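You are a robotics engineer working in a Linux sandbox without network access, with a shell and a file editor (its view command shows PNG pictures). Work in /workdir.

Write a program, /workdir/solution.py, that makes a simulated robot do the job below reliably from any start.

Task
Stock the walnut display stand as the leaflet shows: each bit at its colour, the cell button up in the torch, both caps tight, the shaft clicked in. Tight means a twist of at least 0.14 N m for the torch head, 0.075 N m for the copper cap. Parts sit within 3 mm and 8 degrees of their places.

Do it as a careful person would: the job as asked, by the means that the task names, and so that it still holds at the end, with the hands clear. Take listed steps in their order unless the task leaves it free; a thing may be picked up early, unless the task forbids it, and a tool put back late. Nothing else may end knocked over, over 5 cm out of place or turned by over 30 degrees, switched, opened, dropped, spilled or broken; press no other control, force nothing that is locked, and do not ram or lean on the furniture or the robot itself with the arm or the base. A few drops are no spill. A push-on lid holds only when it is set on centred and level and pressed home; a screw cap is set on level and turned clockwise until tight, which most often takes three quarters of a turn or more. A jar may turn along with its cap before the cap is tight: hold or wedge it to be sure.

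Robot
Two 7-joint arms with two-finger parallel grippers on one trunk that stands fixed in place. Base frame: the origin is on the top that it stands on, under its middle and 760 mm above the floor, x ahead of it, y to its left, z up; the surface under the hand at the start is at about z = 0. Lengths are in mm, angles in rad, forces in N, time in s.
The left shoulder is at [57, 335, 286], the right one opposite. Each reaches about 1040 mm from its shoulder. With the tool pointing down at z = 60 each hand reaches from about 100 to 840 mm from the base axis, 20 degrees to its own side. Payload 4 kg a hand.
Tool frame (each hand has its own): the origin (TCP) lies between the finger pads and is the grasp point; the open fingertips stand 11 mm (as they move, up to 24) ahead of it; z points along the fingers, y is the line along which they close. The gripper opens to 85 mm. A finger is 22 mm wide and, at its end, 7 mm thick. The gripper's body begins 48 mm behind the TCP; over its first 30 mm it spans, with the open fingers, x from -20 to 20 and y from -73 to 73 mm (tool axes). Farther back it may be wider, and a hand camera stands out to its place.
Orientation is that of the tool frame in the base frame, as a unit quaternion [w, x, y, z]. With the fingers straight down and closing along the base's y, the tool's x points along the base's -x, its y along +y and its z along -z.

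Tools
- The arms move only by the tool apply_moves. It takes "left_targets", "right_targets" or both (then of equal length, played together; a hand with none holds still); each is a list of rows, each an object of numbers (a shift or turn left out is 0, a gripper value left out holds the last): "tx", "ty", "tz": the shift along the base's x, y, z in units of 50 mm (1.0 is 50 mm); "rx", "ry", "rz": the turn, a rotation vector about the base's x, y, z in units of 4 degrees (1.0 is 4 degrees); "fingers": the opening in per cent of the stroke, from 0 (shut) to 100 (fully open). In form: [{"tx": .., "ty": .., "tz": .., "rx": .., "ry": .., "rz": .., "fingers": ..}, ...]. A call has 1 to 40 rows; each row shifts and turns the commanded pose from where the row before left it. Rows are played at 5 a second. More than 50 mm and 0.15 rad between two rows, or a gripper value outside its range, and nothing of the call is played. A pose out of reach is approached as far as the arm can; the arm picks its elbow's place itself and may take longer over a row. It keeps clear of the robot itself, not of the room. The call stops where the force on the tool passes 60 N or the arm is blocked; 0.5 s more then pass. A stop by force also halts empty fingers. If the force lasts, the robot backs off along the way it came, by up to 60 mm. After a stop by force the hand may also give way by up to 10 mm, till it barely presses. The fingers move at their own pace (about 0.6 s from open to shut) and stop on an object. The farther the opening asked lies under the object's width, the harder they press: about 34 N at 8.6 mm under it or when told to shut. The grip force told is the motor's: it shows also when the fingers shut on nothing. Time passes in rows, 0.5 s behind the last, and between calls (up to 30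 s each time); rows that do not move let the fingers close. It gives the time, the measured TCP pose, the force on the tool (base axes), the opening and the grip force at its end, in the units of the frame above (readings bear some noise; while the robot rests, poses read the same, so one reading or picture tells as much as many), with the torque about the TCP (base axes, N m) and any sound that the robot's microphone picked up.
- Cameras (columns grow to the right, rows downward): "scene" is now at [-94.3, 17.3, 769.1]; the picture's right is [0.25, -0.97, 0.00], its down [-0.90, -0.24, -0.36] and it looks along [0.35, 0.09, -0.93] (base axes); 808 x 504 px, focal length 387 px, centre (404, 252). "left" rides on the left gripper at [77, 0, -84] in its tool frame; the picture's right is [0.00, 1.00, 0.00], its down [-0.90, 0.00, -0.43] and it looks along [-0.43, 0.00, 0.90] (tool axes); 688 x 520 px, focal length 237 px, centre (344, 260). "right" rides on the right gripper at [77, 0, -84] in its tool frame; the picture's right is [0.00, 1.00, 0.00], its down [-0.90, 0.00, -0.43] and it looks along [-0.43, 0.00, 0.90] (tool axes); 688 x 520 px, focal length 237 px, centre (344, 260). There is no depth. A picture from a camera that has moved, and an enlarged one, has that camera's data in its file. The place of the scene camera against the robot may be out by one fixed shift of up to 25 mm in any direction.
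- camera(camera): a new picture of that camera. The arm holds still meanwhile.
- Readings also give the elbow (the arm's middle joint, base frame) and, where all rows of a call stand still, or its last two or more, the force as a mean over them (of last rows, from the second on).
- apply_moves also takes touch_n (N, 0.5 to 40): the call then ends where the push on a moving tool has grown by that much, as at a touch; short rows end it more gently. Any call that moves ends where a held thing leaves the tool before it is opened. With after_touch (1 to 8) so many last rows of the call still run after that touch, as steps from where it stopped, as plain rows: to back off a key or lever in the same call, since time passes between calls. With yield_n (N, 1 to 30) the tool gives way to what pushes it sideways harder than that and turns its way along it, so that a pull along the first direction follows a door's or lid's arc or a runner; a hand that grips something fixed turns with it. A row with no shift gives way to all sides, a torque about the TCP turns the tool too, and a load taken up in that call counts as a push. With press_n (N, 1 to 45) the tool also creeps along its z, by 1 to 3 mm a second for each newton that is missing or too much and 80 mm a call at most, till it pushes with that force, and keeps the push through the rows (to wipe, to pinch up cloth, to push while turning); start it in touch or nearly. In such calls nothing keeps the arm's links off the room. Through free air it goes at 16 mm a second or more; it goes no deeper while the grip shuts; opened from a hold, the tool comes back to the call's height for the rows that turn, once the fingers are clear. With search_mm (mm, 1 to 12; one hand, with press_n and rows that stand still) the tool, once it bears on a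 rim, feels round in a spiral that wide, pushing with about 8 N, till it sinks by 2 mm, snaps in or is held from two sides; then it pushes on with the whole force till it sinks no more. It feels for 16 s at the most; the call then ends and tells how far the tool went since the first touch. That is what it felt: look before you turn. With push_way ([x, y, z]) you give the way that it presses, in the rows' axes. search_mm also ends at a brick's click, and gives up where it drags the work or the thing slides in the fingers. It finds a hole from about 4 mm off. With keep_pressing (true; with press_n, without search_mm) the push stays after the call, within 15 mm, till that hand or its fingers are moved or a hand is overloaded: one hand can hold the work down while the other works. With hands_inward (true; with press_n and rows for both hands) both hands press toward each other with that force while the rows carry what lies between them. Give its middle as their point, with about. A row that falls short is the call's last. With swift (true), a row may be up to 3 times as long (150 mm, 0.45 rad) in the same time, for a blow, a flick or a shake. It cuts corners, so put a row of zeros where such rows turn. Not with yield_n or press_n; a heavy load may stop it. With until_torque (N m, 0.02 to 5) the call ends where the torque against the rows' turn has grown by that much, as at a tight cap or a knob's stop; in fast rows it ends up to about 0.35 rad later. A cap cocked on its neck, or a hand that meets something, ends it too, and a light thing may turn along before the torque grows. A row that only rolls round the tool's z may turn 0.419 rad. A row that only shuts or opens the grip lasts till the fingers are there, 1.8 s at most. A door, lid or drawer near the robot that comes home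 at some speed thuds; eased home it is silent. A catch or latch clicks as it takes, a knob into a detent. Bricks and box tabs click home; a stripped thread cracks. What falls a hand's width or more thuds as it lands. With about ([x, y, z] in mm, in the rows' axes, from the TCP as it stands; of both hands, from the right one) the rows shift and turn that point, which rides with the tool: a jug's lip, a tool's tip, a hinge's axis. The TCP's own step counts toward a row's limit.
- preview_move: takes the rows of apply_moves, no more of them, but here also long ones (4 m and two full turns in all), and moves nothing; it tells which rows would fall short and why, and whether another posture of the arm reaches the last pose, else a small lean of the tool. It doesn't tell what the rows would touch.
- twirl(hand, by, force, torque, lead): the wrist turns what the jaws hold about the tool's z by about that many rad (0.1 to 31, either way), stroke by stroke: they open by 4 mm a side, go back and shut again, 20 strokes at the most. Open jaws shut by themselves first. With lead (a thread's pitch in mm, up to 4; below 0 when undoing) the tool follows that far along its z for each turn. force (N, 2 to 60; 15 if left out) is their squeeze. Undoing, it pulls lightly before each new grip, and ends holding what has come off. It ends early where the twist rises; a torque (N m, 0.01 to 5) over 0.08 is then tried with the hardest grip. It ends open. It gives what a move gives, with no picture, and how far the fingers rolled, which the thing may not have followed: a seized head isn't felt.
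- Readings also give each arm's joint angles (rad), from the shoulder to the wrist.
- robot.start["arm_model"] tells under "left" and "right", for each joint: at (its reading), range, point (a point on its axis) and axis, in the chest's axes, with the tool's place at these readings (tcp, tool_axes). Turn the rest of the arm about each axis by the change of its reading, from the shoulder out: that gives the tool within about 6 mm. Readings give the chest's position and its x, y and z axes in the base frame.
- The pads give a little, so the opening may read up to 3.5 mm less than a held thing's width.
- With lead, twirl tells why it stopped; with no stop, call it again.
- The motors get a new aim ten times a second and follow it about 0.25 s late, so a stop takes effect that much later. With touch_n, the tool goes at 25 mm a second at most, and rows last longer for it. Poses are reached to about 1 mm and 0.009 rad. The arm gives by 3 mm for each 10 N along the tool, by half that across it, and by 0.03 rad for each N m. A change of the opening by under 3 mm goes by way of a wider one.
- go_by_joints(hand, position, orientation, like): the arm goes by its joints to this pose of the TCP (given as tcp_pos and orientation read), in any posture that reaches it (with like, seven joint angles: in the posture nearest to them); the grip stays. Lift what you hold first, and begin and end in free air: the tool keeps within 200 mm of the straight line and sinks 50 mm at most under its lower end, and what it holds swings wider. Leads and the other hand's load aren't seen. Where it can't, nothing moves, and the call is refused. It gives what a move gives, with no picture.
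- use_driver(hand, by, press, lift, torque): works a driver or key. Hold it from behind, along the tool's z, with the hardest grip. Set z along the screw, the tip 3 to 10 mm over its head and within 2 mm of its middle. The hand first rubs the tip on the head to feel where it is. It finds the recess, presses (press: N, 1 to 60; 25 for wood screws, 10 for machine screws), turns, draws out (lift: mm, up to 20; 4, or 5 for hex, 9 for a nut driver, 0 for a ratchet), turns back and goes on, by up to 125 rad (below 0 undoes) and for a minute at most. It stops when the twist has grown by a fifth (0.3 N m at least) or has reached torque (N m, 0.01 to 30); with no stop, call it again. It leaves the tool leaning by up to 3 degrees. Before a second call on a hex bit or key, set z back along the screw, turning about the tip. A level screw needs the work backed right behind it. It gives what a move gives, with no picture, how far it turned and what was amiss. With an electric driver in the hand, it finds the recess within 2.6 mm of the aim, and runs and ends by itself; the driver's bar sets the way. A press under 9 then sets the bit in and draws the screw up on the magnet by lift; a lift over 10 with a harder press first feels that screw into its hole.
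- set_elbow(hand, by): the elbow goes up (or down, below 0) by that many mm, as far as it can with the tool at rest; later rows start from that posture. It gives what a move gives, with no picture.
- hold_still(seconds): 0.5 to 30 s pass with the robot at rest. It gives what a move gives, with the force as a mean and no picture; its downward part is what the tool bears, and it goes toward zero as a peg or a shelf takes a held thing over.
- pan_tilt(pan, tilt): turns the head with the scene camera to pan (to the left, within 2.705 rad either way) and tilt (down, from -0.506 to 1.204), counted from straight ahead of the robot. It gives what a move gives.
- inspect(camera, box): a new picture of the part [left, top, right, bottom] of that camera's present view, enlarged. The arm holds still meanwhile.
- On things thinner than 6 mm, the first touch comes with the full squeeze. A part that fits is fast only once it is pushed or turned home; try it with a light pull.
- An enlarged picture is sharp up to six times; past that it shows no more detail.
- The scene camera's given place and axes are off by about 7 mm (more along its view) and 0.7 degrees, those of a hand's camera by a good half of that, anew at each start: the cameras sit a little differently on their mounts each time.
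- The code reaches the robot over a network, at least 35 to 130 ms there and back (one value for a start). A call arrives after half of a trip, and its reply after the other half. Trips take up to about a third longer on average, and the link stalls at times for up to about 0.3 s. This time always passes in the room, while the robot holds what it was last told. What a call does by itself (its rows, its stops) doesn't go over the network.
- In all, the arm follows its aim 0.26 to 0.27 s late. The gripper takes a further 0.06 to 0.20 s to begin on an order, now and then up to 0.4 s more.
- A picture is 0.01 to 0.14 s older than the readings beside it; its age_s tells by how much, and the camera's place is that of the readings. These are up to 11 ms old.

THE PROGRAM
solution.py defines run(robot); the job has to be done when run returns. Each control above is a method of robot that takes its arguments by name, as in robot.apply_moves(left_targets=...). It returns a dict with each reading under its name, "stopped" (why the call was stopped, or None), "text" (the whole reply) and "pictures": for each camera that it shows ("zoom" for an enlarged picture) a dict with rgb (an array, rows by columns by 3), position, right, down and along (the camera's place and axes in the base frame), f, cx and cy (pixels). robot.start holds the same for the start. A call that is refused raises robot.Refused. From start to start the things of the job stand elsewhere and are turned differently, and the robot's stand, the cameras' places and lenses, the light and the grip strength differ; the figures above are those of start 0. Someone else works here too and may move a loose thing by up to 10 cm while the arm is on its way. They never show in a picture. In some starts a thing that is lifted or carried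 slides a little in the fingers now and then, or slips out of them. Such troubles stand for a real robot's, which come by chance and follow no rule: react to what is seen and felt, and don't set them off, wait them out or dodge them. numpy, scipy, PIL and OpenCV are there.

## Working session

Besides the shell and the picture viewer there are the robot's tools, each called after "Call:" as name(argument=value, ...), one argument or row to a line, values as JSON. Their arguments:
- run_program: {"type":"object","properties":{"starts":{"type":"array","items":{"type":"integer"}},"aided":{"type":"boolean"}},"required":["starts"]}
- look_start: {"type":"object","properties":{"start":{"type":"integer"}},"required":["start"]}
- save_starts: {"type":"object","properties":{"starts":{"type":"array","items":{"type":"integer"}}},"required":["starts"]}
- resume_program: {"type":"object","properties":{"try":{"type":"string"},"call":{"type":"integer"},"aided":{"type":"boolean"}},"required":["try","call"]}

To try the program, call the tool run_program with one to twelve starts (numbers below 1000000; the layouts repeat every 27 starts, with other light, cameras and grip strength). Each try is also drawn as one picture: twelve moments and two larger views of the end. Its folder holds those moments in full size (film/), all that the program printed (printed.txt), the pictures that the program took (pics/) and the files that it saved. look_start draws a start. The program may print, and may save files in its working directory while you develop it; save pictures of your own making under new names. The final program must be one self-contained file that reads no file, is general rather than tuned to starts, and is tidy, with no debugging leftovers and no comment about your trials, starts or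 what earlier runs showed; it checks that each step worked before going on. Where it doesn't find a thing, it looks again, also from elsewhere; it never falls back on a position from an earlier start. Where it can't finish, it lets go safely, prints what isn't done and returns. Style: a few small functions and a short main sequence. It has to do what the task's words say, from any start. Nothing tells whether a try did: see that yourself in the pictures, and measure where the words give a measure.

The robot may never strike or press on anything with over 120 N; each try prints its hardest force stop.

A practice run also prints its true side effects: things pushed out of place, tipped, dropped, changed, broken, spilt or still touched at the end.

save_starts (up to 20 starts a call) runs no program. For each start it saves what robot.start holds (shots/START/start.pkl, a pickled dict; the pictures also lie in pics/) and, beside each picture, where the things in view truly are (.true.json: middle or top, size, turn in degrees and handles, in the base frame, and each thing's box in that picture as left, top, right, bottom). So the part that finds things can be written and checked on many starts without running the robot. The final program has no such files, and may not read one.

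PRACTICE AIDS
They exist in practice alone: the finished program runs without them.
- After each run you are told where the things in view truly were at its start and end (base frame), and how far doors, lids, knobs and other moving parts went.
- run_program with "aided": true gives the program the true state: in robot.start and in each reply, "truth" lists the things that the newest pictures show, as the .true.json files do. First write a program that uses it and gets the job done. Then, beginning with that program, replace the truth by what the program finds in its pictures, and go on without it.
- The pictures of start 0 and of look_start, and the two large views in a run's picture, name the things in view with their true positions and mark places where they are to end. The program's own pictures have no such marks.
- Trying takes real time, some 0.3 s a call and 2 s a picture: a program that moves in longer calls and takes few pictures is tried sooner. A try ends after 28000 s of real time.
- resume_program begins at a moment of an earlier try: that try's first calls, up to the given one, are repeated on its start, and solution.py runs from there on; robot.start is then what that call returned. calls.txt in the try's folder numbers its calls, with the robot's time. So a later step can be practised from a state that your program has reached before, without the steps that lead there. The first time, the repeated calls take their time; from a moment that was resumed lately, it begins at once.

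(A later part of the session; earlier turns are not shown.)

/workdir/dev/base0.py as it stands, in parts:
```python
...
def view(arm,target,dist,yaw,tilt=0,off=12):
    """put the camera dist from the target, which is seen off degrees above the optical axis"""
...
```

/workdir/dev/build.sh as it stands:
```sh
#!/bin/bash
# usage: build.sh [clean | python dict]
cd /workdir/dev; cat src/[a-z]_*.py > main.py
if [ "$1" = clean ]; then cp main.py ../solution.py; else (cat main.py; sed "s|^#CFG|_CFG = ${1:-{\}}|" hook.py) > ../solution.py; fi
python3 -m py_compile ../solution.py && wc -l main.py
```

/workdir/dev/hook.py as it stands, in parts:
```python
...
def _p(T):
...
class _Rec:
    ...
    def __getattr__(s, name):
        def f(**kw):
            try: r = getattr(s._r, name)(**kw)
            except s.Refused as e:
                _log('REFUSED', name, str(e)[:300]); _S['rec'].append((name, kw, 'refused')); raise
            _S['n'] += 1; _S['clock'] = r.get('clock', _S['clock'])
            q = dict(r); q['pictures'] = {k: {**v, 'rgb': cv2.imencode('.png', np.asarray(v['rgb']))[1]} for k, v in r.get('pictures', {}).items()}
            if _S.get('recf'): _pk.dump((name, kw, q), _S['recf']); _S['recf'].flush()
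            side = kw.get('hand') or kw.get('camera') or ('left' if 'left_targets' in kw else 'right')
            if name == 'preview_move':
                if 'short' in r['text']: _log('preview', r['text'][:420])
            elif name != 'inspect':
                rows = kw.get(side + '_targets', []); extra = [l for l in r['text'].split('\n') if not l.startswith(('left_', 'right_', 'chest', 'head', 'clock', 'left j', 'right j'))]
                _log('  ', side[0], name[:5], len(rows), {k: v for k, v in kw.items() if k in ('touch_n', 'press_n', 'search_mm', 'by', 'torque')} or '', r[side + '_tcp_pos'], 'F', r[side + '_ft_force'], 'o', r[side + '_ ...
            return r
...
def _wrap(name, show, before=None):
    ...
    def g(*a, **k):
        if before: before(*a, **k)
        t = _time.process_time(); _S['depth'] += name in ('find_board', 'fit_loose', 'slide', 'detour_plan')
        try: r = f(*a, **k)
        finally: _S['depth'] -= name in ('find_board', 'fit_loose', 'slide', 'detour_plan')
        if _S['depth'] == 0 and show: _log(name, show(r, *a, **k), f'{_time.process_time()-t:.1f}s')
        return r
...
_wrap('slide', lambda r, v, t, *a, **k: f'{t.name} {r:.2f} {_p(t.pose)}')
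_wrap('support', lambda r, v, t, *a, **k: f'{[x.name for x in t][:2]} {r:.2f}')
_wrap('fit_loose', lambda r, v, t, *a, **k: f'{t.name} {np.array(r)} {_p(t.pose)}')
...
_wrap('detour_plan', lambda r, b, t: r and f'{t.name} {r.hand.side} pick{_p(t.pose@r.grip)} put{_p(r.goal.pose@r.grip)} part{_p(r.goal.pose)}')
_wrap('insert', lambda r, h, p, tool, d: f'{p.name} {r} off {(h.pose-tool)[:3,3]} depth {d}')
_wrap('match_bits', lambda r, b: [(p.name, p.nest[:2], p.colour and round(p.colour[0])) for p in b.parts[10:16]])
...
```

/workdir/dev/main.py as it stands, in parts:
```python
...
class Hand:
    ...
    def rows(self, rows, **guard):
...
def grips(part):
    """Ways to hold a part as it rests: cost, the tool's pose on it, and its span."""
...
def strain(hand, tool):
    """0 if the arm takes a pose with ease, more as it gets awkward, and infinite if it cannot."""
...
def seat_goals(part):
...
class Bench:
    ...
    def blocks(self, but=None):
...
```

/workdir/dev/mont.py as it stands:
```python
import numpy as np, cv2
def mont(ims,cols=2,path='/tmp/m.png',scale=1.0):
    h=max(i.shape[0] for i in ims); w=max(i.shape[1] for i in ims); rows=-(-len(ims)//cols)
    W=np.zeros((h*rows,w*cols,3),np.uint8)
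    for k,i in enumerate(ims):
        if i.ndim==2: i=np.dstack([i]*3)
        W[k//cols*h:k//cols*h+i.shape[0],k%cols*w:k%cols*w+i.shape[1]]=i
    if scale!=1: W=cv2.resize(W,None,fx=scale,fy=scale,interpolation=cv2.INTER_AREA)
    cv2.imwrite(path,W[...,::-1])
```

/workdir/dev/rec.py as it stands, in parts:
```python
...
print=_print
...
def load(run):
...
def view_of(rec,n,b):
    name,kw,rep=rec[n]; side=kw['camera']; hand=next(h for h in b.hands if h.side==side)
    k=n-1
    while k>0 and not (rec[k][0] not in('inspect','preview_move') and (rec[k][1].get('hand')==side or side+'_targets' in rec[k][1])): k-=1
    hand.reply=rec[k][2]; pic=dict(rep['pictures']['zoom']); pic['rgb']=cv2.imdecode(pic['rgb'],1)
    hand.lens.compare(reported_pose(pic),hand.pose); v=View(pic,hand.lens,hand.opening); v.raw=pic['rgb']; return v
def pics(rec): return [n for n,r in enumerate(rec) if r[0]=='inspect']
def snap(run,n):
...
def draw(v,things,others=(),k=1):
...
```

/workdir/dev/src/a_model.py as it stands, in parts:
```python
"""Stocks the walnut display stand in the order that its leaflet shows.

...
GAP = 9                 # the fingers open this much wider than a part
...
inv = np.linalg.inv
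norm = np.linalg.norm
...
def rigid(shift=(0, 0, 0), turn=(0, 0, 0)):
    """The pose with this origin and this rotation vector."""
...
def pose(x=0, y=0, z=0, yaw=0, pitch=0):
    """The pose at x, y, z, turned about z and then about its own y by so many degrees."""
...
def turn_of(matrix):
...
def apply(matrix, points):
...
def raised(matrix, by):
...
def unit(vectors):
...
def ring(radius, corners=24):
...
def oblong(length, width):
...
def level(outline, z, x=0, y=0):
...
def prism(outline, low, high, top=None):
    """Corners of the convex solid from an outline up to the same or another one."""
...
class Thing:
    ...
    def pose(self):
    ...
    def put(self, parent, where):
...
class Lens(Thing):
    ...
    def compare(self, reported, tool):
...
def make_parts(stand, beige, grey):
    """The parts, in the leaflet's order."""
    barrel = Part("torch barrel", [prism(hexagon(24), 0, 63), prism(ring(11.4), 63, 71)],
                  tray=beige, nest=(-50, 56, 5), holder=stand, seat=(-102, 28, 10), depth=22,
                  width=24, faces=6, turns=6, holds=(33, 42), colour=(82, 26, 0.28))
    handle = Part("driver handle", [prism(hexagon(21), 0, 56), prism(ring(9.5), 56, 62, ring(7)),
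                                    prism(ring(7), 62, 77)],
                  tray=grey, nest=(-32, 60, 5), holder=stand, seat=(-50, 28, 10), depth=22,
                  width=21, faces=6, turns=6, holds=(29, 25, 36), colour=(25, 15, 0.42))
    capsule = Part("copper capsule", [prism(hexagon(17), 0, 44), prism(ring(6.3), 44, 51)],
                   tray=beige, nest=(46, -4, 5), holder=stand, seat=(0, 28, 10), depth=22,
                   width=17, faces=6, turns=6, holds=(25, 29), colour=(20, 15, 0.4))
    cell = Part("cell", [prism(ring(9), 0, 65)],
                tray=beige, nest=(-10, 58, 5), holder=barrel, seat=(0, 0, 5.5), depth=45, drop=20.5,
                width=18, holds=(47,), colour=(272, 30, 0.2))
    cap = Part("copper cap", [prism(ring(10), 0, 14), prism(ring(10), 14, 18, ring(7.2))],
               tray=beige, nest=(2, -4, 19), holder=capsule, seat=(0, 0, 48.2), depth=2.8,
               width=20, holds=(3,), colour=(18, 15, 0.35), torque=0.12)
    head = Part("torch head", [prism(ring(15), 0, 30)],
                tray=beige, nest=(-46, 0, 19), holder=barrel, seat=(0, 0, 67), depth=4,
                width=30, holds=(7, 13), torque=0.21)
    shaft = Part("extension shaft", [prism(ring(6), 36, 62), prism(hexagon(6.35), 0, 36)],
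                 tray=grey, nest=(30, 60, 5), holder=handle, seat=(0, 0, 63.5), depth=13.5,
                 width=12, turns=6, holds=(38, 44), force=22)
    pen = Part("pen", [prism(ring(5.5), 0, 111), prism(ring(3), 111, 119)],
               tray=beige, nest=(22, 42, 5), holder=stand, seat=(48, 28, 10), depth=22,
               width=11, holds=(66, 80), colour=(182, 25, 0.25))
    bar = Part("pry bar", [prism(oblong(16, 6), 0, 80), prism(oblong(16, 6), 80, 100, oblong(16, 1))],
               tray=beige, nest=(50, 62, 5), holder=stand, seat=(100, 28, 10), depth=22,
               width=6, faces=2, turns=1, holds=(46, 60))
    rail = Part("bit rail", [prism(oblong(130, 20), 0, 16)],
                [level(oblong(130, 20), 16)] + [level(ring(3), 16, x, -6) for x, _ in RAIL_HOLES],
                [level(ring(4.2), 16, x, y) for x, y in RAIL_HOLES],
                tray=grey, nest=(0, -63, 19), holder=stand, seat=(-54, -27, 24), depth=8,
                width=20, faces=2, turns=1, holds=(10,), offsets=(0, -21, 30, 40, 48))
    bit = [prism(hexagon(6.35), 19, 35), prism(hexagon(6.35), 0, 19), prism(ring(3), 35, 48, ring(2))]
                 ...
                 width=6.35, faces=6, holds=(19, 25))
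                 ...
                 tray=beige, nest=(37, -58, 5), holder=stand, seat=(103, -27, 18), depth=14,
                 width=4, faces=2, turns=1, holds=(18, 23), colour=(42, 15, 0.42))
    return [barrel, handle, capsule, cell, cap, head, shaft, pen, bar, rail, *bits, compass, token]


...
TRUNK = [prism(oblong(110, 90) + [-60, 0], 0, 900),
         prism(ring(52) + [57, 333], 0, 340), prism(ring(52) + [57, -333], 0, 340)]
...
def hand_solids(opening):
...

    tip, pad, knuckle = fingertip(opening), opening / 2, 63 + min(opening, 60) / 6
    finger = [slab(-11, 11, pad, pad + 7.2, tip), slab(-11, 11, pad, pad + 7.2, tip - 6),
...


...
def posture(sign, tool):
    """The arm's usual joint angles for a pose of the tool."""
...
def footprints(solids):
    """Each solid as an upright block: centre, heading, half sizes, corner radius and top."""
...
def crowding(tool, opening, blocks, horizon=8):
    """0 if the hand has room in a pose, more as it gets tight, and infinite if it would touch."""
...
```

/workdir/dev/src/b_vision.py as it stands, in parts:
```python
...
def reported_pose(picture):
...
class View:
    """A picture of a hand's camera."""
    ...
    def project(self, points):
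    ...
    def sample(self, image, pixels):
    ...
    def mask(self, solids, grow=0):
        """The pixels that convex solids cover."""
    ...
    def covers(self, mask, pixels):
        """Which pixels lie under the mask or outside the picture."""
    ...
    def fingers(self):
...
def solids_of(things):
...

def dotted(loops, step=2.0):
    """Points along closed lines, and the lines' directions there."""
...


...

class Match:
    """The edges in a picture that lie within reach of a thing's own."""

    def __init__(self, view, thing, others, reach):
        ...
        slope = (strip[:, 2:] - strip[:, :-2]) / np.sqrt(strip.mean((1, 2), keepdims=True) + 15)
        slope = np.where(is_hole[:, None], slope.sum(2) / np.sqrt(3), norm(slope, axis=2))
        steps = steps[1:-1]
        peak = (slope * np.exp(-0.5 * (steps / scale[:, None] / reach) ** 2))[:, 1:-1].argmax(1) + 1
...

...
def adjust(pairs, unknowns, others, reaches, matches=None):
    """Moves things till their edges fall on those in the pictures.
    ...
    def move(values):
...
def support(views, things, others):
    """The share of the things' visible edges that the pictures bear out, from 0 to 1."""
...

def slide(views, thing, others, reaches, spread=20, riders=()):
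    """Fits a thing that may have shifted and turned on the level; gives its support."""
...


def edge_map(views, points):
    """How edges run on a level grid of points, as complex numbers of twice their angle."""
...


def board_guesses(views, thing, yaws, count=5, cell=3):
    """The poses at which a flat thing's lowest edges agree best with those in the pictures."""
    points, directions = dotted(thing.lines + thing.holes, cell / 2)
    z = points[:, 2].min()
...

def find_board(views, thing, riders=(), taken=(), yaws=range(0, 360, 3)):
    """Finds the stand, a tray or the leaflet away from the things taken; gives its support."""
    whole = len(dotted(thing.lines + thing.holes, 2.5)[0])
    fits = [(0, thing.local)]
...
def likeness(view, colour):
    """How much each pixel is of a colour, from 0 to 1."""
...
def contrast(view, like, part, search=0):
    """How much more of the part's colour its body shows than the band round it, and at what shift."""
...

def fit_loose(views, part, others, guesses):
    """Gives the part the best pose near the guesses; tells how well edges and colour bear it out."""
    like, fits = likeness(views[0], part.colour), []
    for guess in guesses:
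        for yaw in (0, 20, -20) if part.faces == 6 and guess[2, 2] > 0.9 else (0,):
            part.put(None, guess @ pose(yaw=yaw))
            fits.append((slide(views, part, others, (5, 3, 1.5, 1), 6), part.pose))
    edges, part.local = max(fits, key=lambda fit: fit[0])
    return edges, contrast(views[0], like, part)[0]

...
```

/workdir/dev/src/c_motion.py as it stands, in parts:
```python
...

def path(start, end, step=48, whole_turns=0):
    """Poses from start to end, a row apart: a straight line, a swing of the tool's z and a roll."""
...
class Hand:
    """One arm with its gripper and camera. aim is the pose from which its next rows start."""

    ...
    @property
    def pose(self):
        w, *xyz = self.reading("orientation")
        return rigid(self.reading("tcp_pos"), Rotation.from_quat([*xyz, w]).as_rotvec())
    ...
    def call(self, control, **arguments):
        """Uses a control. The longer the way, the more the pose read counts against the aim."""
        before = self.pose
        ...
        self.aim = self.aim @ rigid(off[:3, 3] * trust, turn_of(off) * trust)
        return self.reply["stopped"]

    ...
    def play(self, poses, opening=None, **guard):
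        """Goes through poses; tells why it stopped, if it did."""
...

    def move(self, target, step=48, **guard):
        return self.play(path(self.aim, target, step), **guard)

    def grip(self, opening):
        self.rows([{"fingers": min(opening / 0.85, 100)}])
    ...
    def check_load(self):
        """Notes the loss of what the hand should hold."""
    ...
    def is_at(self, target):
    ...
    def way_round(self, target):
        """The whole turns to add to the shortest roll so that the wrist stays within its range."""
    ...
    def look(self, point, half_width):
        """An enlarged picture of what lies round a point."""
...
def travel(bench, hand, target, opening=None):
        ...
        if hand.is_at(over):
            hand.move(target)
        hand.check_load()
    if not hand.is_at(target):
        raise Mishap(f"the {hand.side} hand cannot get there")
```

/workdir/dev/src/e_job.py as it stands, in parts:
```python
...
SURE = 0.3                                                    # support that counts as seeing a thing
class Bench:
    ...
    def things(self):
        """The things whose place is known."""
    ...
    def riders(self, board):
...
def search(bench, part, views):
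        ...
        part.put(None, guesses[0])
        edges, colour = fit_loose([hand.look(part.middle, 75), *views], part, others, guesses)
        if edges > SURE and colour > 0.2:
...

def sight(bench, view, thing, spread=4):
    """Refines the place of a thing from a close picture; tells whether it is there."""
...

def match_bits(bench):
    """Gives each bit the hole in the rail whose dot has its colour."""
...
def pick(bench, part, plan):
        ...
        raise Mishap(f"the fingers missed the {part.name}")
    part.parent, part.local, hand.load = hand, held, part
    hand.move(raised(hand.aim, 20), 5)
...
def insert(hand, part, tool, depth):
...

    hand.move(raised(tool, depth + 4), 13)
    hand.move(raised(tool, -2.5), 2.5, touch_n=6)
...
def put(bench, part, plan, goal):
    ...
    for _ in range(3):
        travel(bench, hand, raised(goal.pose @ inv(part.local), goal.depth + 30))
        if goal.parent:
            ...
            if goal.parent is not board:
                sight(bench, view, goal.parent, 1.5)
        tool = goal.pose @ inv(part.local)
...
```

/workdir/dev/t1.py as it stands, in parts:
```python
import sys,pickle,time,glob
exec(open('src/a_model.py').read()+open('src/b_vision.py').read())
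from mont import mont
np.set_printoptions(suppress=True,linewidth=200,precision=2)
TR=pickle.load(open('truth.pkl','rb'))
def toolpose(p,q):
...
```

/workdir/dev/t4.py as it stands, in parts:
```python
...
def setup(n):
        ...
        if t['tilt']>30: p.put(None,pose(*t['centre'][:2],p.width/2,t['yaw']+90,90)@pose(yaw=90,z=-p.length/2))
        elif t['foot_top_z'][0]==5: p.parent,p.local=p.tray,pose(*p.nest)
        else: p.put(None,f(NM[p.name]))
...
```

```bash
cd /workdir/dev; python3 - <<'E'
import pickle
TR=pickle.load(open('truth.pkl','rb')); print({tuple(TR[n]['walnut display stand']['foot_top_z']) for n in range(27)})
def sub(p,old,new):
    p='/workdir/dev/src/'+p; s=open(p).read(); assert s.count(old)==1,(p,old,s.count(old)); open(p,'w').write(s.replace(old,new))
p='/workdir/dev/src/b_vision.py'; s=open(p).read()
old=s[s.index("def dotted("):s.index("class Match")]
new='''def sides_of(loops):
    """The straight pieces of closed lines, as pairs of ends."""
    return np.vstack([np.empty((0, 2, 3)), *(np.stack([loop, np.roll(loop, -1, 0)], 1) for loop in loops)])


def dotted(sides, step):
    """Points along straight pieces, and the pieces' directions."""
    spans = sides[:, 1] - sides[:, 0]
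    ends = np.cumsum(norm(spans, axis=1))
    marks = np.arange(step / 2, ends.max(initial=0), step)
    side = np.searchsorted(ends, marks)
    directions = unit(spans[side])
    return sides[side, 1] - (ends[side] - marks)[:, None] * directions, directions


def prism_edges(solid, eye):
    """The edges of a prism that face an eye; of a round one's sides, only the two outermost."""
    low, high = np.split(solid, 2)
    axis = high.mean(0) - low.mean(0)
    front = np.sum(np.cross(np.roll(low, -1, 0) - low, high - low) * (eye - low), axis=1) > 0
    upright = front | np.roll(front, 1) if len(low) <= 6 else front != np.roll(front, 1)
    return np.vstack([sides_of([low])[front | (axis @ (eye - low[0]) < 0)],
                      sides_of([high])[front | (axis @ (eye - high[0]) > 0)], np.stack([low, high], 1)[upright]])


def visible_edges(view, thing, others):
    """Points on the thing's edges that the view shows: own place, direction, and whether a hole's."""
    where, eye, is_part = thing.pose, view.eye[:3, 3], isinstance(thing, Part)
    own_eye, step = apply(inv(where), eye), 1.2 if is_part else 2.5
    groups = [(*dotted(sides_of([loop for loop in loops if loop[:, 2].max() < own_eye[2]]), step), is_hole)
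              for loops, is_hole in ((thing.lines, False), (thing.holes, True))]
    solids = sorted(thing.solids, key=lambda solid: abs(solid[:, 2].mean() - own_eye[2])) if is_part else []
    for k, solid in enumerate(solids):
        points, directions = dotted(prism_edges(solid, own_eye), step)
        front = view.mask([apply(where, nearer) for nearer in solids[:k]], -1)
        shown = ~view.covers(front, view.project(apply(where, points)))
        groups.append((points[shown], directions[shown], False))
    points, directions = (np.vstack([group[k] for group in groups]) for k in (0, 1))
    is_hole = np.repeat([group[2] for group in groups], [len(group[0]) for group in groups])
    placed = apply(where, points)
    nearer = [other for other in others if other is not thing and isinstance(other, Part) and (
        not is_part or other.parent is thing or other is not thing.parent
        and norm(other.middle - eye) < norm(thing.middle - eye))]
    hidden = view.covers(view.mask(view.fingers() + solids_of(nearer), 4), view.project(placed))
    if is_part and isinstance(thing.parent, Thing):
        hidden |= placed[:, 2] < max(solid[:, 2].max() for solid in solids_of([thing.parent]))
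    return points[~hidden], directions[~hidden], is_hole[~hidden]


'''
s=s.replace(old,new); open(p,'w').write(s)
sub('b_vision.py',"dotted(thing.lines + thing.holes, cell / 2)","dotted(sides_of(thing.lines + thing.holes), cell / 2)")
sub('b_vision.py',"dotted(thing.lines + thing.holes, 2.5)","dotted(sides_of(thing.lines + thing.holes), 2.5)")
sub('b_vision.py','''        slope = np.where(is_hole[:, None], slope.sum(2) / np.sqrt(3), norm(slope, axis=2))
''','''        grey = slope.mean(2, keepdims=True)
        slope = np.where(is_hole[:, None], np.sqrt(3) * grey[..., 0], norm(grey + 2 * (slope - grey), axis=2))
''')
sub('a_model.py','''prism(ring(11.4), 63, 71)],
''','''prism(ring(11.4), 63, 71)],
                  holes=[level(ring(10), 71)],
''')
sub('a_model.py','''prism(ring(7), 62, 77)],
''','''prism(ring(7), 62, 77)],
                  holes=[level(ring(3.9), 77)],
''')
sub('a_model.py','''prism(ring(6.3), 44, 51)],
''','''prism(ring(6.3), 44, 51)],
                   holes=[level(ring(4.8), 51)],
''')
sub('a_model.py','''[prism(ring(9), 0, 65)],
''','''[prism(ring(9), 0, 49), prism(ring(9), 49, 57), prism(ring(9), 57, 64)],
                [level(ring(5.5), 64)],
''')
sub('a_model.py','''[prism(ring(15), 0, 30)],
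''','''[prism(ring(15), 0, 30)], [level(ring(12), 30)],
''')
sub('a_model.py','''[level(oblong(130, 20), 16)] + [level(ring(3)''','''[level(ring(3)''')
E
./build.sh; cat > a.py <<'E'
exec(open('rec.py').read())
rec=load('012_start0'); b=snap('012_start0',102); ims=[]
P=make_parts(b.stand,*b.trays); cell=P[3]; cap=P[2]
def crop(v,p,o=(),S=400):
    x,y=v.project(p.middle); s=v.focal/norm(v.eye[:3,3]-p.middle); k=S/(s*max(p.length*.9,50))
    return cv2.warpAffine(draw(v,[p],o,k=k),np.float32([[1,0,S/2-x*k],[0,1,S/2-y*k]]),(S,S))
for n,p,T in((36,cell,pose(475,-234)),(109,cell,pose(475,-234)),(127,cell,pose(475,-234)),(35,cap,pose(246,-289,0,10)),(78,cap,pose(246,-289,0,10)),(56,P[0],pose(281,117,10,27)),(74,P[1],pose(279,65,10,27)),(102,cap,pose(276,15,10,27))):
    v=view_of(rec,n,b); F=[]
    for yaw in(0,20,40):
        p.put(None if T[2,3]==0 else b.stand,T@pose(yaw=yaw)); F.append((slide([v],p,[],(4,2,1),4),p.pose))
    print(n,[(round(s,2),_p(T)) for s,T in F]); p.put(p.parent,max(F,key=lambda f:f[0])[1]); ims.append(crop(v,p))
mont(ims,4)
E
python3 a.py 2>&1 | sed 's/np.float64//g'
```

```text
{(0.0, 32.0)}
1338 main.py
36 [((0.46), '(474.8,-235.3,0.0 y-3.7 t0.0)'), ((0.48), '(474.8,-235.3,0.0 y26.1 t0.0)'), ((0.47), '(474.8,-235.3,0.0 y55.0 t0.0)')]
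109 [((0.44), '(475.4,-233.6,0.0 y-14.4 t0.0)'), ((0.42), '(475.4,-233.7,0.0 y33.0 t0.0)'), ((0.41), '(475.4,-233.7,0.0 y33.4 t0.0)')]
127 [((0.7), '(477.8,-236.3,0.0 y16.2 t0.0)'), ((0.68), '(477.8,-236.3,0.0 y5.9 t0.0)'), ((0.7), '(477.8,-236.3,0.0 y29.7 t0.0)')]
35 [((0.3), '(246.5,-290.1,0.0 y16.4 t0.0)'), ((0.33), '(246.5,-290.6,0.0 y41.6 t0.0)'), ((0.47), '(247.5,-290.3,0.0 y48.8 t0.0)')]
78 [((0.54), '(247.6,-289.9,0.0 y-11.8 t0.0)'), ((0.42), '(246.8,-288.7,0.0 y17.0 t0.0)'), ((0.54), '(247.5,-289.9,0.0 y48.2 t0.0)')]
56 [((0.61), '(281.9,117.1,10.0 y27.5 t0.0)'), ((0.62), '(281.9,117.1,10.0 y27.5 t0.0)'), ((0.61), '(281.9,117.0,10.0 y87.3 t0.0)')]
74 [((0.6), '(279.5,64.8,10.0 y27.0 t0.0)'), ((0.36), '(279.7,65.0,10.0 y49.7 t0.0)'), ((0.61), '(279.5,64.8,10.0 y86.1 t0.0)')]
102 [((0.46), '(275.9,16.1,10.0 y28.2 t0.0)'), ((0.46), '(275.9,16.1,10.0 y29.1 t0.0)'), ((0.45), '(276.0,16.2,10.0 y87.7 t0.0)')]
```

View /tmp/m.png

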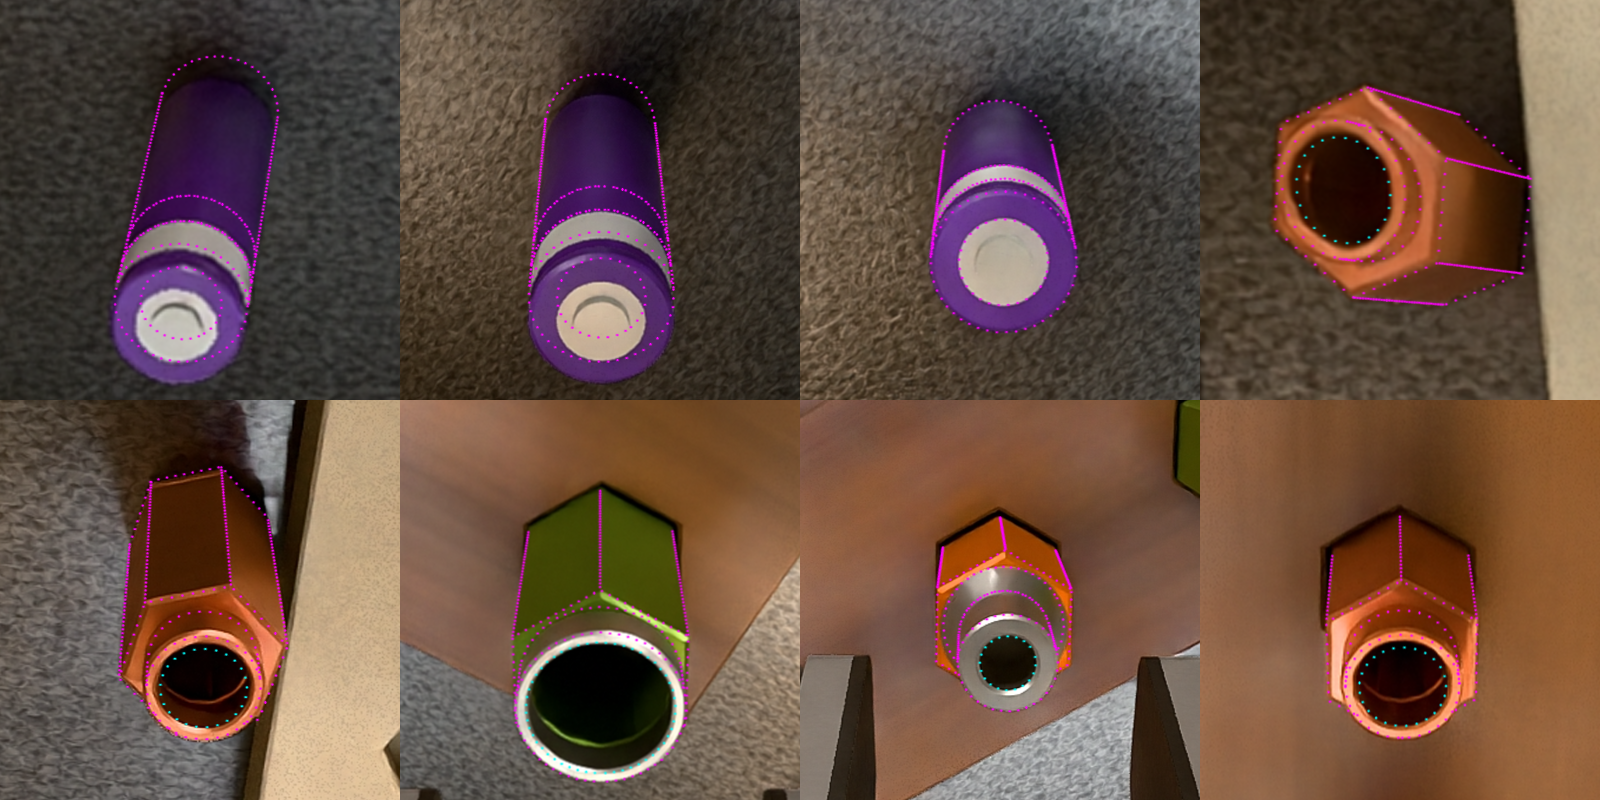

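```bash
cd /workdir/dev; python3 - <<'E'
import re
def sub(p,old,new):
    p='/workdir/dev/src/'+p; s=open(p).read(); assert s.count(old)==1,(p,old,s.count(old)); open(p,'w').write(s.replace(old,new))
def between(p,a,b,new):
    p='/workdir/dev/src/'+p; s=open(p).read(); i=s.index(a); j=s.index(b,i) if b else len(s); open(p,'w').write(s[:i]+new+s[j:])
between('b_vision.py','class Match:','        steps = steps[1:-1]','''def edge_strength(inner, outer, brightness, is_hole):
    """How marked the steps between pairs of colours are; at a hole's rim, only steps out of the dark."""
    step = (outer - inner) / np.sqrt(brightness + 15)
    grey = step.mean(2, keepdims=True)
    return np.where(is_hole[:, None], np.sqrt(3) * grey[..., 0], norm(grey + 2 * (step - grey), axis=2))


def bearings(view, thing, points, directions):
    """For points on edges: the picture's directions along and across, and its pixels per mm."""
    placed = apply(thing.pose, points)
    along = unit(view.project(apply(thing.pose, points + directions)) - view.project(placed))
    return along, np.c_[-along[:, 1], along[:, 0]], view.focal / apply(inv(view.eye), placed)[:, 2]


class Match:
    """The edges in a picture that lie within reach of a thing's own."""

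    def __init__(self, view, thing, others, reach):
        self.view, self.thing = view, thing
        points, directions, is_hole = visible_edges(view, thing, others)
        self.count, self.points, self.clarity = len(points), points[:0], np.zeros(0)
        if self.count < 8:
            return
        pixels = view.project(apply(thing.pose, points))
        along, outward, scale = bearings(view, thing, points, directions)
        steps = np.arange(-int(2 * reach * np.median(scale)) - 3, int(2 * reach * np.median(scale)) + 4) / 2
        strip = sum(view.sample(view.rgb, (pixels + k * along)[:, None] + steps[:, None] * outward[:, None])
                    for k in (-2, -1, 0, 1, 2)) / 5
        slope = edge_strength(strip[:, :-2], strip[:, 2:], strip.mean((1, 2), keepdims=True), is_hole)
''')
between('b_vision.py','def slide(','def edge_map','''def hunt(views, thing, others, shifts, yaws=(0,)):
    """Gives a thing that one of the shifts and turns at which the pictures show most of its edges."""
    start, centre = thing.pose, rigid(apply(thing.pose, thing.solids[0].mean(0)))
    grain, fits = np.sort(norm(shifts - shifts[0], axis=1))[1], []
    for yaw in yaws:
        thing.put(thing.parent, centre @ pose(yaw=yaw) @ inv(centre) @ start)
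        votes, count = -norm(shifts, axis=1) / 100, 10
        for view in views:
            points, directions, is_hole = visible_edges(view, thing, others)
            if len(points):
                _, outward, scale = bearings(view, thing, points, directions)
                pixels = view.project(apply(thing.pose, points)[:, None] + shifts)
                across = (outward * np.maximum(0.6 * grain * scale, 1)[:, None])[:, None]
                inner, outer = view.sample(view.rgb, pixels - across), view.sample(view.rgb, pixels + across)
                strength = np.maximum(edge_strength(inner, outer, outer.mean(2, keepdims=True), is_hole), 0)
                votes, count = votes + np.sum(strength / (strength + 2), axis=0), count + len(points)
        fits.append((votes.max() / count, rigid(shifts[votes.argmax()]) @ thing.pose))
    thing.put(thing.parent, max(fits, key=lambda fit: fit[0])[1])


def slide(views, thing, others, reaches, spread=20, riders=()):
    """Fits a thing that may have shifted and turned a little on the level; gives its support."""
    centre = apply(thing.pose, thing.solids[0].mean(0))
    turning = spread * 50 / np.ptp(solids_of([thing])[0][:, :2], axis=0).max()
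    adjust(list(itertools.product(views, [thing, *riders])),
           [(thing, rigid(centre), (spread, spread, 0, 0, 0, turning))], others, reaches)
    return support(views, [thing, *riders], others)


def refit(views, part, others, reach):
    """Fits a part that is within reach of where it is thought to be; gives its support."""
    yaws = (0,) if part.parent else range(-9, 10, 3) if part.pose[2, 2] < 0.9 else (
        range(-30, 30, 6) if part.faces == 6 else (0,))
    hunt(views, part, others, level(np.mgrid[-9:10, -9:10].reshape(2, -1).T * reach / 9, 0), yaws)
    return slide(views, part, others, (1.2, 0.8), 2 if part.parent is None else 0.7)


''')
between('b_vision.py','    for guess in guesses:\n        for yaw in (0, 20','    edges, part.local','''    for guess in guesses:
        part.put(None, guess)
        fits.append((refit(views[:1], part, others, 8), part.pose))
''')
sub('b_vision.py','def fit_loose(views, part','def fit_loose(view, part')
sub('b_vision.py','likeness(views[0], part.colour), []','likeness(view, part.colour), []')
sub('b_vision.py','refit(views[:1], part','refit([view], part')
sub('b_vision.py','contrast(views[0], like, part)','contrast(view, like, part)')
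sub('e_job.py','fit_loose([hand.look(part.middle, 75), *views], part','fit_loose(hand.look(part.middle, 75), part')
# pose = known pose, measured = reading
for f in('c_motion.py','e_job.py'):
    p='/workdir/dev/src/'+f; s=open(p).read()
    s=re.sub(r'\b(self|hand)\.pose\b',r'\1.measured',s); s=re.sub(r'\.aim\b','.pose',s); open(p,'w').write(s)
sub('c_motion.py','''    def pose(self):
        w,''','''    def measured(self):
        w,''')
sub('c_motion.py','''aim is the pose from which its next rows start."""''','''pose is where its next rows start; measured is noisier."""''')
between('c_motion.py','        """Uses a control. The longer','        return self.reply["stopped"]','''        """Uses a control; tells why it stopped, if it did."""
        self.reply = getattr(self.robot, control)(**arguments)
        if self.reply["stopped"] or not self.is_at(self.pose):
            self.pose = self.measured
''')
sub('c_motion.py','''    def grip(self, opening):''','''    def ease(self, poses, opening=None):
        """Goes through poses and creeps down onto the last, so that the arm's wander dies away."""
        end = (poses or [self.pose])[-1]
        self.play(poses[:-1] + [raised(end, rest) for rest in (9, 5, 3, 2, 1.4, 0.9, 0.5, 0.2, 0)], opening)
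        self.check_load()

    def grip(self, opening):''')
sub('c_motion.py','''    poses = path(hand.pose, up) + path(up, over, whole_turns=hand.way_round(target)) + path(over, target)
    hand.play(poses, opening)
    hand.check_load()
''','''    hand.ease(path(hand.pose, up) + path(up, over, whole_turns=hand.way_round(target)) + path(over, target), opening)
''')
sub('c_motion.py','''            hand.move(target)
        hand.check_load()
''','''            hand.ease(path(over, target), opening)
''')
sub('c_motion.py','def path(start, end, step=48,','def path(start, end, step=40,')
sub('c_motion.py','def move(self, target, step=48,','def move(self, target, step=40,')
between('e_job.py','def sight(','def match_bits','''def sight(bench, view, thing):
    """Refines the place of a thing from a close picture; tells whether it is there."""
    before, others = thing.local, bench.things()
    if isinstance(thing, Part):
        score = refit([view], thing, others, 2 if thing.parent else 7)
    else:
        score = slide([view], thing, others, (4, 2, 1), 4, bench.riders(thing) if thing in bench.trays else ())
    if score < SURE:
        thing.local = before
    return score >= SURE


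''')
sub('e_job.py','sight(bench, view, goal.parent, 1.5)','sight(bench, view, goal.parent)')
sub('e_job.py','''        off = inv(tool) @ hand.pose
        held = inv(plan.grip @ rigid(off[:3, 3] * [1, 0, 1], turn_of(off) * [0, 1, 0]))
''','')
sub('e_job.py','hand, held, part','hand, inv(plan.grip), part')
sub('e_job.py','hand.play(path(hand.pose, raised(tool, entry), 15)','hand.play(path(hand.pose, raised(tool, entry), 10)')
sub('e_job.py','hand.move(raised(tool, depth + 4), 13)','hand.move(raised(tool, depth + 5), 6)')
sub('e_job.py','goal.depth + 30))','goal.depth + 22))')
p='/workdir/dev/rec.py'; s=open(p).read()
s=s.replace("hand.lens.compare(reported_pose(pic),hand.pose); v=View(pic,hand.lens,hand.opening)","hand.lens.compare(reported_pose(pic),hand.measured); v=View(pic,hand.lens,hand.opening); hand.pose=v.tool")
s+='''def crop(v,p,o=(),S=400,span=None,also=()):
    x,y=v.project(p.middle); s=v.focal/norm(v.eye[:3,3]-p.middle); k=S/(s*(span or max(p.length*.9,50)))
    return cv2.warpAffine(draw(v,[p,*also],o,k=k),np.float32([[1,0,S/2-x*k],[0,1,S/2-y*k]]),(S,S))
'''
open(p,'w').write(s)
p='/workdir/dev/hook.py'; s=open(p).read()
s=s.replace("'slide', 'detour_plan')","'slide', 'refit', 'detour_plan')").replace("_wrap('support'","_wrap('refit', lambda r, v, t, *a, **k: f'{t.name} {r:.2f} {_p(t.pose)}')\n_wrap('support'").replace("(h.pose-tool)","(h.measured-tool)")
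s=s.replace(".replace('; the commanded pose is now the measured one', '')",".split('; the commanded pose')[0].replace('the force on the tool changed by as much as was asked', 'TOUCH')")
open(p,'w').write(s)
E
./build.sh; grep -n "measured" src/*.py; cat > a.py <<'E'
exec(open('rec.py').read())
rec=load('012_start0'); b=snap('012_start0',102); ims=[]
P=make_parts(b.stand,*b.trays); cell=P[3]; cap=P[2]
for n,p,T in((36,cell,pose(475,-234)),(109,cell,pose(475,-234)),(127,cell,pose(475,-234)),(35,cap,pose(246,-289,0,10)),(78,cap,pose(246,-289,0,10)),(87,cap,pose(246,-289,0,10)),(56,P[0],pose(281,117,10,27)),(74,P[1],pose(279,65,10,27)),(102,cap,pose(276,15,10,27))):
    v=view_of(rec,n,b); F=[]; t=time.time()
    for d in((0,0),(-2,3),(3,-3)):
        p.put(None if T[2,3]==0 else b.stand,pose(*np.array(d)*(1 if T[2,3]==0 else .3))@T); F.append((refit([v],p,[],7 if T[2,3]==0 else 2),p.pose))
    print(n,[(round(s,2),_p(T)) for s,T in F],round(time.time()-t,1))
E
python3 a.py 2>&1 | sed 's/np.float64//g'
```

```text
1374 main.py
src/c_motion.py:24:    """One arm with its gripper and camera. pose is where its next rows start; measured is noisier."""
src/c_motion.py:30:        self.pose = self.measured
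src/c_motion.py:31:        self.lens.compare(reported_pose(robot.start["pictures"][side]), self.measured)
src/c_motion.py:37:    def measured(self):
src/c_motion.py:49:            self.pose = self.measured
src/c_motion.py:80:        self.pose = self.measured
src/c_motion.py:90:        off = inv(target) @ self.measured
src/c_motion.py:108:            self.pose = self.measured
src/c_motion.py:112:        angles, usual = np.array(self.reading("joint angles")), posture(self.sign, self.measured)
src/c_motion.py:113:        return (norm(self.reading("elbow") - elbow_for(self.sign, self.measured)) > 110
src/c_motion.py:123:        self.lens.compare(reported_pose(picture), self.measured)
src/c_motion.py:131:        x, y, z = apply(inv(self.measured @ self.lens.pose), point)
src/e_job.py:52:    hands = sorted(bench.hands, key=lambda hand: hand.sign * hand.measured[1, 3])
src/e_job.py:239:        return hand.measured[2, 3] - tool[2, 3]
src/e_job.py:311:    sunk = tool[2, 3] - hand.measured[2, 3]
36 [((0.67), '(478.5,-236.1,0.0 y-0.1 t0.0)'), ((0.68), '(478.5,-236.1,0.0 y0.5 t0.0)'), ((0.67), '(478.6,-236.1,0.0 y4.0 t0.0)')] 0.2
109 [((0.69), '(477.6,-236.3,0.0 y2.1 t0.0)'), ((0.7), '(477.6,-236.4,0.0 y2.2 t0.0)'), ((0.7), '(477.6,-236.3,0.0 y2.5 t0.0)')] 0.2
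127 [((0.68), '(477.8,-236.3,0.0 y-0.2 t0.0)'), ((0.68), '(477.8,-236.3,0.0 y0.1 t0.0)'), ((0.69), '(477.8,-236.3,0.0 y-0.1 t0.0)')] 0.2
35 [((0.48), '(247.5,-290.3,0.0 y-11.3 t0.0)'), ((0.47), '(247.5,-290.5,0.0 y-11.4 t0.0)'), ((0.47), '(247.5,-290.2,0.0 y-11.4 t0.0)')] 0.9
78 [((0.55), '(247.7,-289.9,0.0 y-11.8 t0.0)'), ((0.55), '(247.7,-289.9,0.0 y-11.9 t0.0)'), ((0.54), '(247.6,-289.9,0.0 y-11.8 t0.0)')] 0.8
87 [((0.57), '(247.0,-289.5,0.0 y-11.3 t0.0)'), ((0.57), '(247.0,-289.5,0.0 y-11.3 t0.0)'), ((0.58), '(247.0,-289.5,0.0 y-11.3 t0.0)')] 0.9
56 [((0.62), '(281.9,117.1,10.0 y27.4 t0.0)'), ((0.61), '(281.9,117.1,10.0 y27.5 t0.0)'), ((0.62), '(281.9,117.1,10.0 y27.4 t0.0)')] 0.2
74 [((0.61), '(279.5,64.8,10.0 y27.0 t0.0)'), ((0.6), '(279.5,64.8,10.0 y27.1 t0.0)'), ((0.6), '(279.5,64.8,10.0 y27.0 t0.0)')] 0.2
102 [((0.43), '(276.0,15.6,10.0 y26.8 t0.0)'), ((0.44), '(276.0,15.6,10.0 y26.7 t0.0)'), ((0.45), '(276.0,15.6,10.0 y26.8 t0.0)')] 0.2
```

```bash
cd /workdir/dev; sed -i 's/prism(ring(9), 0, 49), prism(ring(9), 49, 57), prism(ring(9), 57, 64)\]/prism(ring(9), 0, 49), prism(ring(9), 49, 57), prism(ring(9), 57, 63.5)]/; s/level(ring(5.5), 64)/level(ring(5.5), 63.6)/' src/a_model.py; ./build.sh; cat > a.py <<'E'
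exec(open('t4.py').read().split("if __name__")[0]); print=_print
n=int(sys.argv[1]); b=setup(n); K=int(sys.argv[2])
for p in b.parts[:K]: p.parent,p.local=p.holder,pose(*p.seat)
p=b.parts[K]; bl=np.vstack([b.blocks(but=p),footprints(TRUNK)]); print(p.name,_p(p.pose),_p(p.place)); rows=[]
for cost,g,span in grips(p):
  for h in b.hands:
    best=None
    for goal in seat_goals(p):
        a,e=p.pose@g,goal.pose@g; c=np.array([cost,strain(h,a),crowding(a,span+GAP,bl),strain(h,e),crowding(e,span+GAP,bl)])
        if best is None or np.minimum(c,50).sum()<best[0]: best=(np.minimum(c,50).sum(),h.side,_p(a),_p(e),c,posture(h.sign,a),posture(h.sign,e))
    rows.append(best)
for r in sorted(rows,key=lambda r:r[0])[:int(sys.argv[3])]: print(*r[1:])
E
python3 a.py 1 17 10; python3 a.py 0 1 5;  python3 a.py 0 10 5
```

```text
1374 main.py
token (215.0,-292.0,5.0 y-90.0 t0.0) (237.4,-119.3,18.0 y-87.0 t0.0)
left (215.0,-292.0,52.5 y90.0 t0.0) (237.4,-119.3,65.5 y93.0 t0.0) [0.7  2.62 0.   0.89  inf] [ 1.17  1.07 -0.4   0.98  0.38  1.16  0.04] [ 0.88  0.77 -0.51  1.68  0.48  0.82 -0.08]
left (215.0,-292.0,47.5 y90.0 t0.0) (237.4,-119.3,60.5 y93.0 t0.0) [0.   2.62 0.95 0.89  inf] [ 1.17  1.08 -0.4   0.98  0.38  1.15  0.04] [ 0.88  0.77 -0.5   1.68  0.49  0.81 -0.08]
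left (215.0,-301.5,54.8 y90.0 t28.0) (237.9,-128.7,67.8 y93.0 t28.0) [3.25  inf 0.   1.58 0.  ] [ 1.37  1.52 -2.14  0.    2.24  2.1   0.23] [ 1.1   1.08 -0.4   1.04  0.41  1.58  0.02]
left (215.0,-297.2,54.5 y90.0 t15.0) (237.7,-124.5,67.5 y93.0 t15.0) [1.7   inf 0.   0.94 2.32] [ 1.33  1.41 -0.35  0.16  0.4   1.83  0.19] [ 1.01  0.91 -0.44  1.36  0.42  1.23 -0.02]
left (215.0,-300.7,49.8 y90.0 t28.0) (237.9,-127.9,62.8 y93.0 t28.0) [2.55  inf 0.96 1.51 0.96] [ 1.37  1.52 -0.76  0.    0.86  2.1   0.23] [ 1.1   1.08 -0.4   1.05  0.41  1.57  0.02]
left (215.0,-286.8,54.5 y90.0 t15.0) (237.2,-114.1,67.5 y93.0 t15.0) [1.7  2.57 0.   2.06  inf] [ 1.05  0.92 -0.44  1.39  0.45  0.67 -0.04] [ 0.73  0.68 -0.57  1.97  0.68  0.41 -0.24]
right (215.0,-278.5,53.6 y-90.0 t42.0) (236.7,-105.8,66.6 y-87.0 t42.0) [5.39 1.23 0.   0.    inf] [ 0.67  0.8  -0.5   2.33  0.76  1.01 -0.31] [ 0.91  0.89 -0.46  1.79  0.55  1.35 -0.07]
left (215.0,-287.2,49.5 y90.0 t15.0) (237.2,-114.5,62.5 y93.0 t15.0) [1.   2.57 0.95 2.12  inf] [ 1.05  0.93 -0.44  1.39  0.46  0.66 -0.05] [ 0.74  0.69 -0.56  1.97  0.7   0.4  -0.26]
right (215.0,-279.6,48.6 y-90.0 t42.0) (236.8,-106.9,61.6 y-87.0 t42.0) [4.69 1.25 0.96 0.    inf] [ 0.67  0.82 -0.49  2.33  0.77  0.99 -0.32] [ 0.91  0.89 -0.46  1.79  0.55  1.34 -0.08]
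right (215.0,-308.7,50.8 y-90.0 t56.0) (238.3,-136.0,63.8 y-87.0 t56.0) [7.91 1.57 0.    inf 0.  ] [-1.28  1.   -0.41  2.39 -0.35  0.64  2.84] [-0.57  1.05 -0.39  2.64 -1.74  0.56 -2.47]
driver handle (313.6,296.9,5.0 y-80.0 t0.0) (278.6,65.5,10.0 y-93.0 t0.0)
left (316.6,299.4,60.2 y40.0 t15.0) (281.9,63.3,65.2 y-33.0 t15.0) [1.   0.88 0.   0.   0.01] [-0.52  0.6  -0.64  2.26  0.29  0.6   2.12] [ 0.46  0.71 -0.55  1.9   0.33  0.9   2.54]
left (316.6,299.4,60.2 y-140.0 t15.0) (278.4,61.6,65.2 y87.0 t15.0) [1.   0.88 0.   0.   0.01] [-0.52  0.6  -0.64  2.26  0.29  0.6  -1.02] [ 0.64  0.69 -0.56  1.95  0.6   0.93  0.05]
left (317.3,295.5,60.2 y-20.0 t15.0) (281.9,63.3,65.2 y-33.0 t15.0) [1.   1.12 0.   0.   0.01] [-0.25  0.62 -0.62  2.19  0.51  0.77  2.74] [ 0.46  0.71 -0.55  1.9   0.33  0.9   2.54]
left (314.3,293.0,60.2 y100.0 t15.0) (278.4,61.6,65.2 y87.0 t15.0) [1.   1.26 0.   0.   0.01] [-0.07  0.58 -0.66  2.33  0.87  0.73  0.09] [ 0.64  0.69 -0.56  1.95  0.6   0.93  0.05]
left (319.0,301.4,60.5 y-140.0 t28.0) (278.2,58.4,65.5 y87.0 t28.0) [2.55 0.04 0.   0.   0.02] [-0.54  0.71 -0.55  2.09  0.08  0.82 -0.72] [ 0.79  0.81 -0.49  1.76  0.57  1.2   0.03]
red bit (231.1,292.5,5.0 y-80.0 t0.0) (229.1,124.6,28.0 y-93.0 t0.0)
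right (231.1,292.5,48.5 y-80.0 t0.0) (229.1,124.6,71.5 y-48.0 t0.0) [0.   2.62 0.51 0.95 0.05] [ 1.15  1.09 -0.4   0.95  0.38  1.16  0.25] [ 0.9   0.76 -0.51  1.67  0.47  0.84  0.69]
right (231.1,292.5,48.5 y-20.0 t0.0) (229.1,124.6,71.5 y-33.0 t0.0) [0.   2.62 0.51 0.95 0.05] [ 1.15  1.09 -0.4   0.95  0.38  1.16  1.3 ] [ 0.9   0.76 -0.51  1.67  0.47  0.84  0.96]
right (231.1,292.5,48.5 y40.0 t0.0) (229.1,124.6,71.5 y132.0 t0.0) [0.   2.62 0.51 0.95 0.05] [ 1.15  1.09 -0.4   0.95  0.38  1.16  2.34] [ 0.9   0.76 -0.51  1.67  0.47  0.84 -2.45]
right (231.1,292.5,48.5 y160.0 t0.0) (229.1,124.6,71.5 y147.0 t0.0) [0.   2.62 0.51 0.95 0.05] [ 1.15  1.09 -0.4   0.95  0.38  1.16 -1.85] [ 0.9   0.76 -0.51  1.67  0.47  0.84 -2.19]
right (231.1,292.5,48.5 y-140.0 t0.0) (229.1,124.6,71.5 y-48.0 t0.0) [0.   2.62 0.51 0.95 0.05] [ 1.15  1.09 -0.4   0.95  0.38  1.16 -0.8 ] [ 0.9   0.76 -0.51  1.67  0.47  0.84  0.69]
```

```bash
cd /workdir/dev; sed -i 's|63 + min(opening, 60) / 6|61.5 + min(opening, 60) / 9|; s/holds=(18, 23), colour=(42/holds=(24, 27), colour=(42/' src/a_model.py; ./build.sh "{'maxbad':5}"; timeout 500 python3 t4.py 0 1 3 4 5 7 9 11
```

```text
1374 main.py
0: r0 l15 l0 r15 r15 r15 l15 l0 l0 r0 r0 l28 l28 l15 l15 l15 l0 l0  13
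1: r28 l15 r28 r15 r28 r15 r0 r15 r15 r0 r0 l28 l28 l28 l15 l15 l0 l0  12
3: r0 r57[5,1] r28 r15 r28 r15 r0 r15 r15 r0 r0 l28 l28 l15 l15 l0 l0 l0  12
4: r0 l28[9,0] r15 r15 r28 r15 r0 r15 r0 r0 r0 l28 l28 l28 l15 l0 l0 l15  13
5: l0 l0 r15 r15 l0 l0 l0 r0 r0 r0 r0 r28 r0 r15 r0 r0 l0 l15  13
7: r0 l0 r15 r28 l0 l0 l15 r0 r0 r0 r0 l28 l28 l28 l15 l15 l0 l0  12
9: r0 l0 l0 r15 l0 l15 l15 r0 r0 r0 r0 l28 l28 l15 l15 l15 l0 l0  13
11: r0 l28 l0 r15 l0 l0 l15 l0 l0 r0 r0 l28 l28 l28 l15 l15 l0 l15  13
```

Call:
run_program(
  starts=[0],
)

```text
start 0: the program ran to its end; ended at 745 s after 255 calls; force stops 0; side effects: none; picture: runs/014_start0/film.png
truly, at the start (base frame, mm): walnut display stand middle [248.0, 17.0, 16.0], turned -93.0 degrees; torch barrel middle [329.0, -155.0, 41.0], turned -90.0 degrees; driver handle middle [313.0, 297.0, 44.0], turned -80.0 degrees; copper capsule middle [247.0, -290.0, 26.0], turned 109.0 degrees; pocket pen middle [315.0, -227.0, 65.0], turned -90.0 degrees; mini pry bar middle [335.0, -255.0, 55.0], turned -90.0 degrees; purple cell middle [477.0, -236.0, 33.0], turned 121.0 degrees; bit rail middle [198.0, 244.0, 27.0], turned -80.0 degrees; long red bit middle [238.0, 251.0, 30.0], turned -80.0 degrees; long orange bit middle [283.0, 217.0, 30.0], turned -80.0 degrees; long yellow bit middle [268.0, 299.0, 30.0], turned -80.0 degrees; long green bit middle [231.0, 293.0, 30.0], turned -80.0 degrees; long blue bit middle [275.0, 258.0, 30.0], turned -80.0 degrees; long white bit middle [245.0, 210.0, 30.0], turned -80.0 degrees; brass compass middle [217.0, -171.0, 28.0], turned -90.0 degrees; brass token middle [215.0, -242.0, 23.0], turned -90.0 degrees
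truly, at the end (base frame, mm): walnut display stand middle [248.0, 17.0, 16.0], turned -93.0 degrees; torch barrel middle [282.0, 117.0, 46.0], turned -95.0 degrees; driver handle middle [278.0, 65.0, 49.0], turned -153.0 degrees; copper capsule middle [276.0, 16.0, 36.0], turned 142.0 degrees; pocket pen middle [315.0, -227.0, 65.0], turned -90.0 degrees; mini pry bar middle [335.0, -255.0, 55.0], turned -90.0 degrees; bit rail middle [201.0, 245.0, 27.0], turned -80.0 degrees; long red bit middle [242.0, 252.0, 30.0], turned -80.0 degrees; long orange bit middle [287.0, 218.0, 30.0], turned -80.0 degrees; long yellow bit middle [271.0, 301.0, 30.0], turned -80.0 degrees; long green bit middle [234.0, 294.0, 30.0], turned -80.0 degrees; long blue bit middle [279.0, 259.0, 30.0], turned -80.0 degrees; long white bit middle [249.0, 211.0, 30.0], turned -80.0 degrees; brass compass middle [217.0, -171.0, 28.0], turned -90.0 degrees; brass token middle [215.0, -242.0, 23.0], turned -90.0 degrees; torch head middle [282.0, 117.0, 89.0], turned -80.0 degrees
693s extension shaft: the extension shaft does not go in
706s extension shaft: the fingers missed the extension shaft
720s extension shaft: the fingers missed the extension shaft
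733s extension shaft: the fingers missed the extension shaft
745s extension shaft: the fingers missed the extension shaft
ile "solution.py", line 1461, in run
    else: _run(rr)
          ~~~~^^^^
  File "solution.py", line 1368, in run
    stock(bench, part)
    ~~~~~^^^^^^^^^^^^^
  File "solution.py", line 1412, in g
    try: r = f(*a, **k)
             ~^^^^^^^^^
  File "solution.py", line 1358, in stock
    print(f"{part.name}: {mishap}")
    ~~~~~^^^^^^^^^^^^^^^^^^^^^^^^^^
  File "solution.py", line 1445, in print
    if _S['bad'] >= _CFG.get('maxbad', 99): raise RuntimeError('too many mishaps')
                                            ^^^^^^^^^^^^^^^^^^^^^^^^^^^^^^^^^^^^^^
RuntimeError: too many mishaps
```

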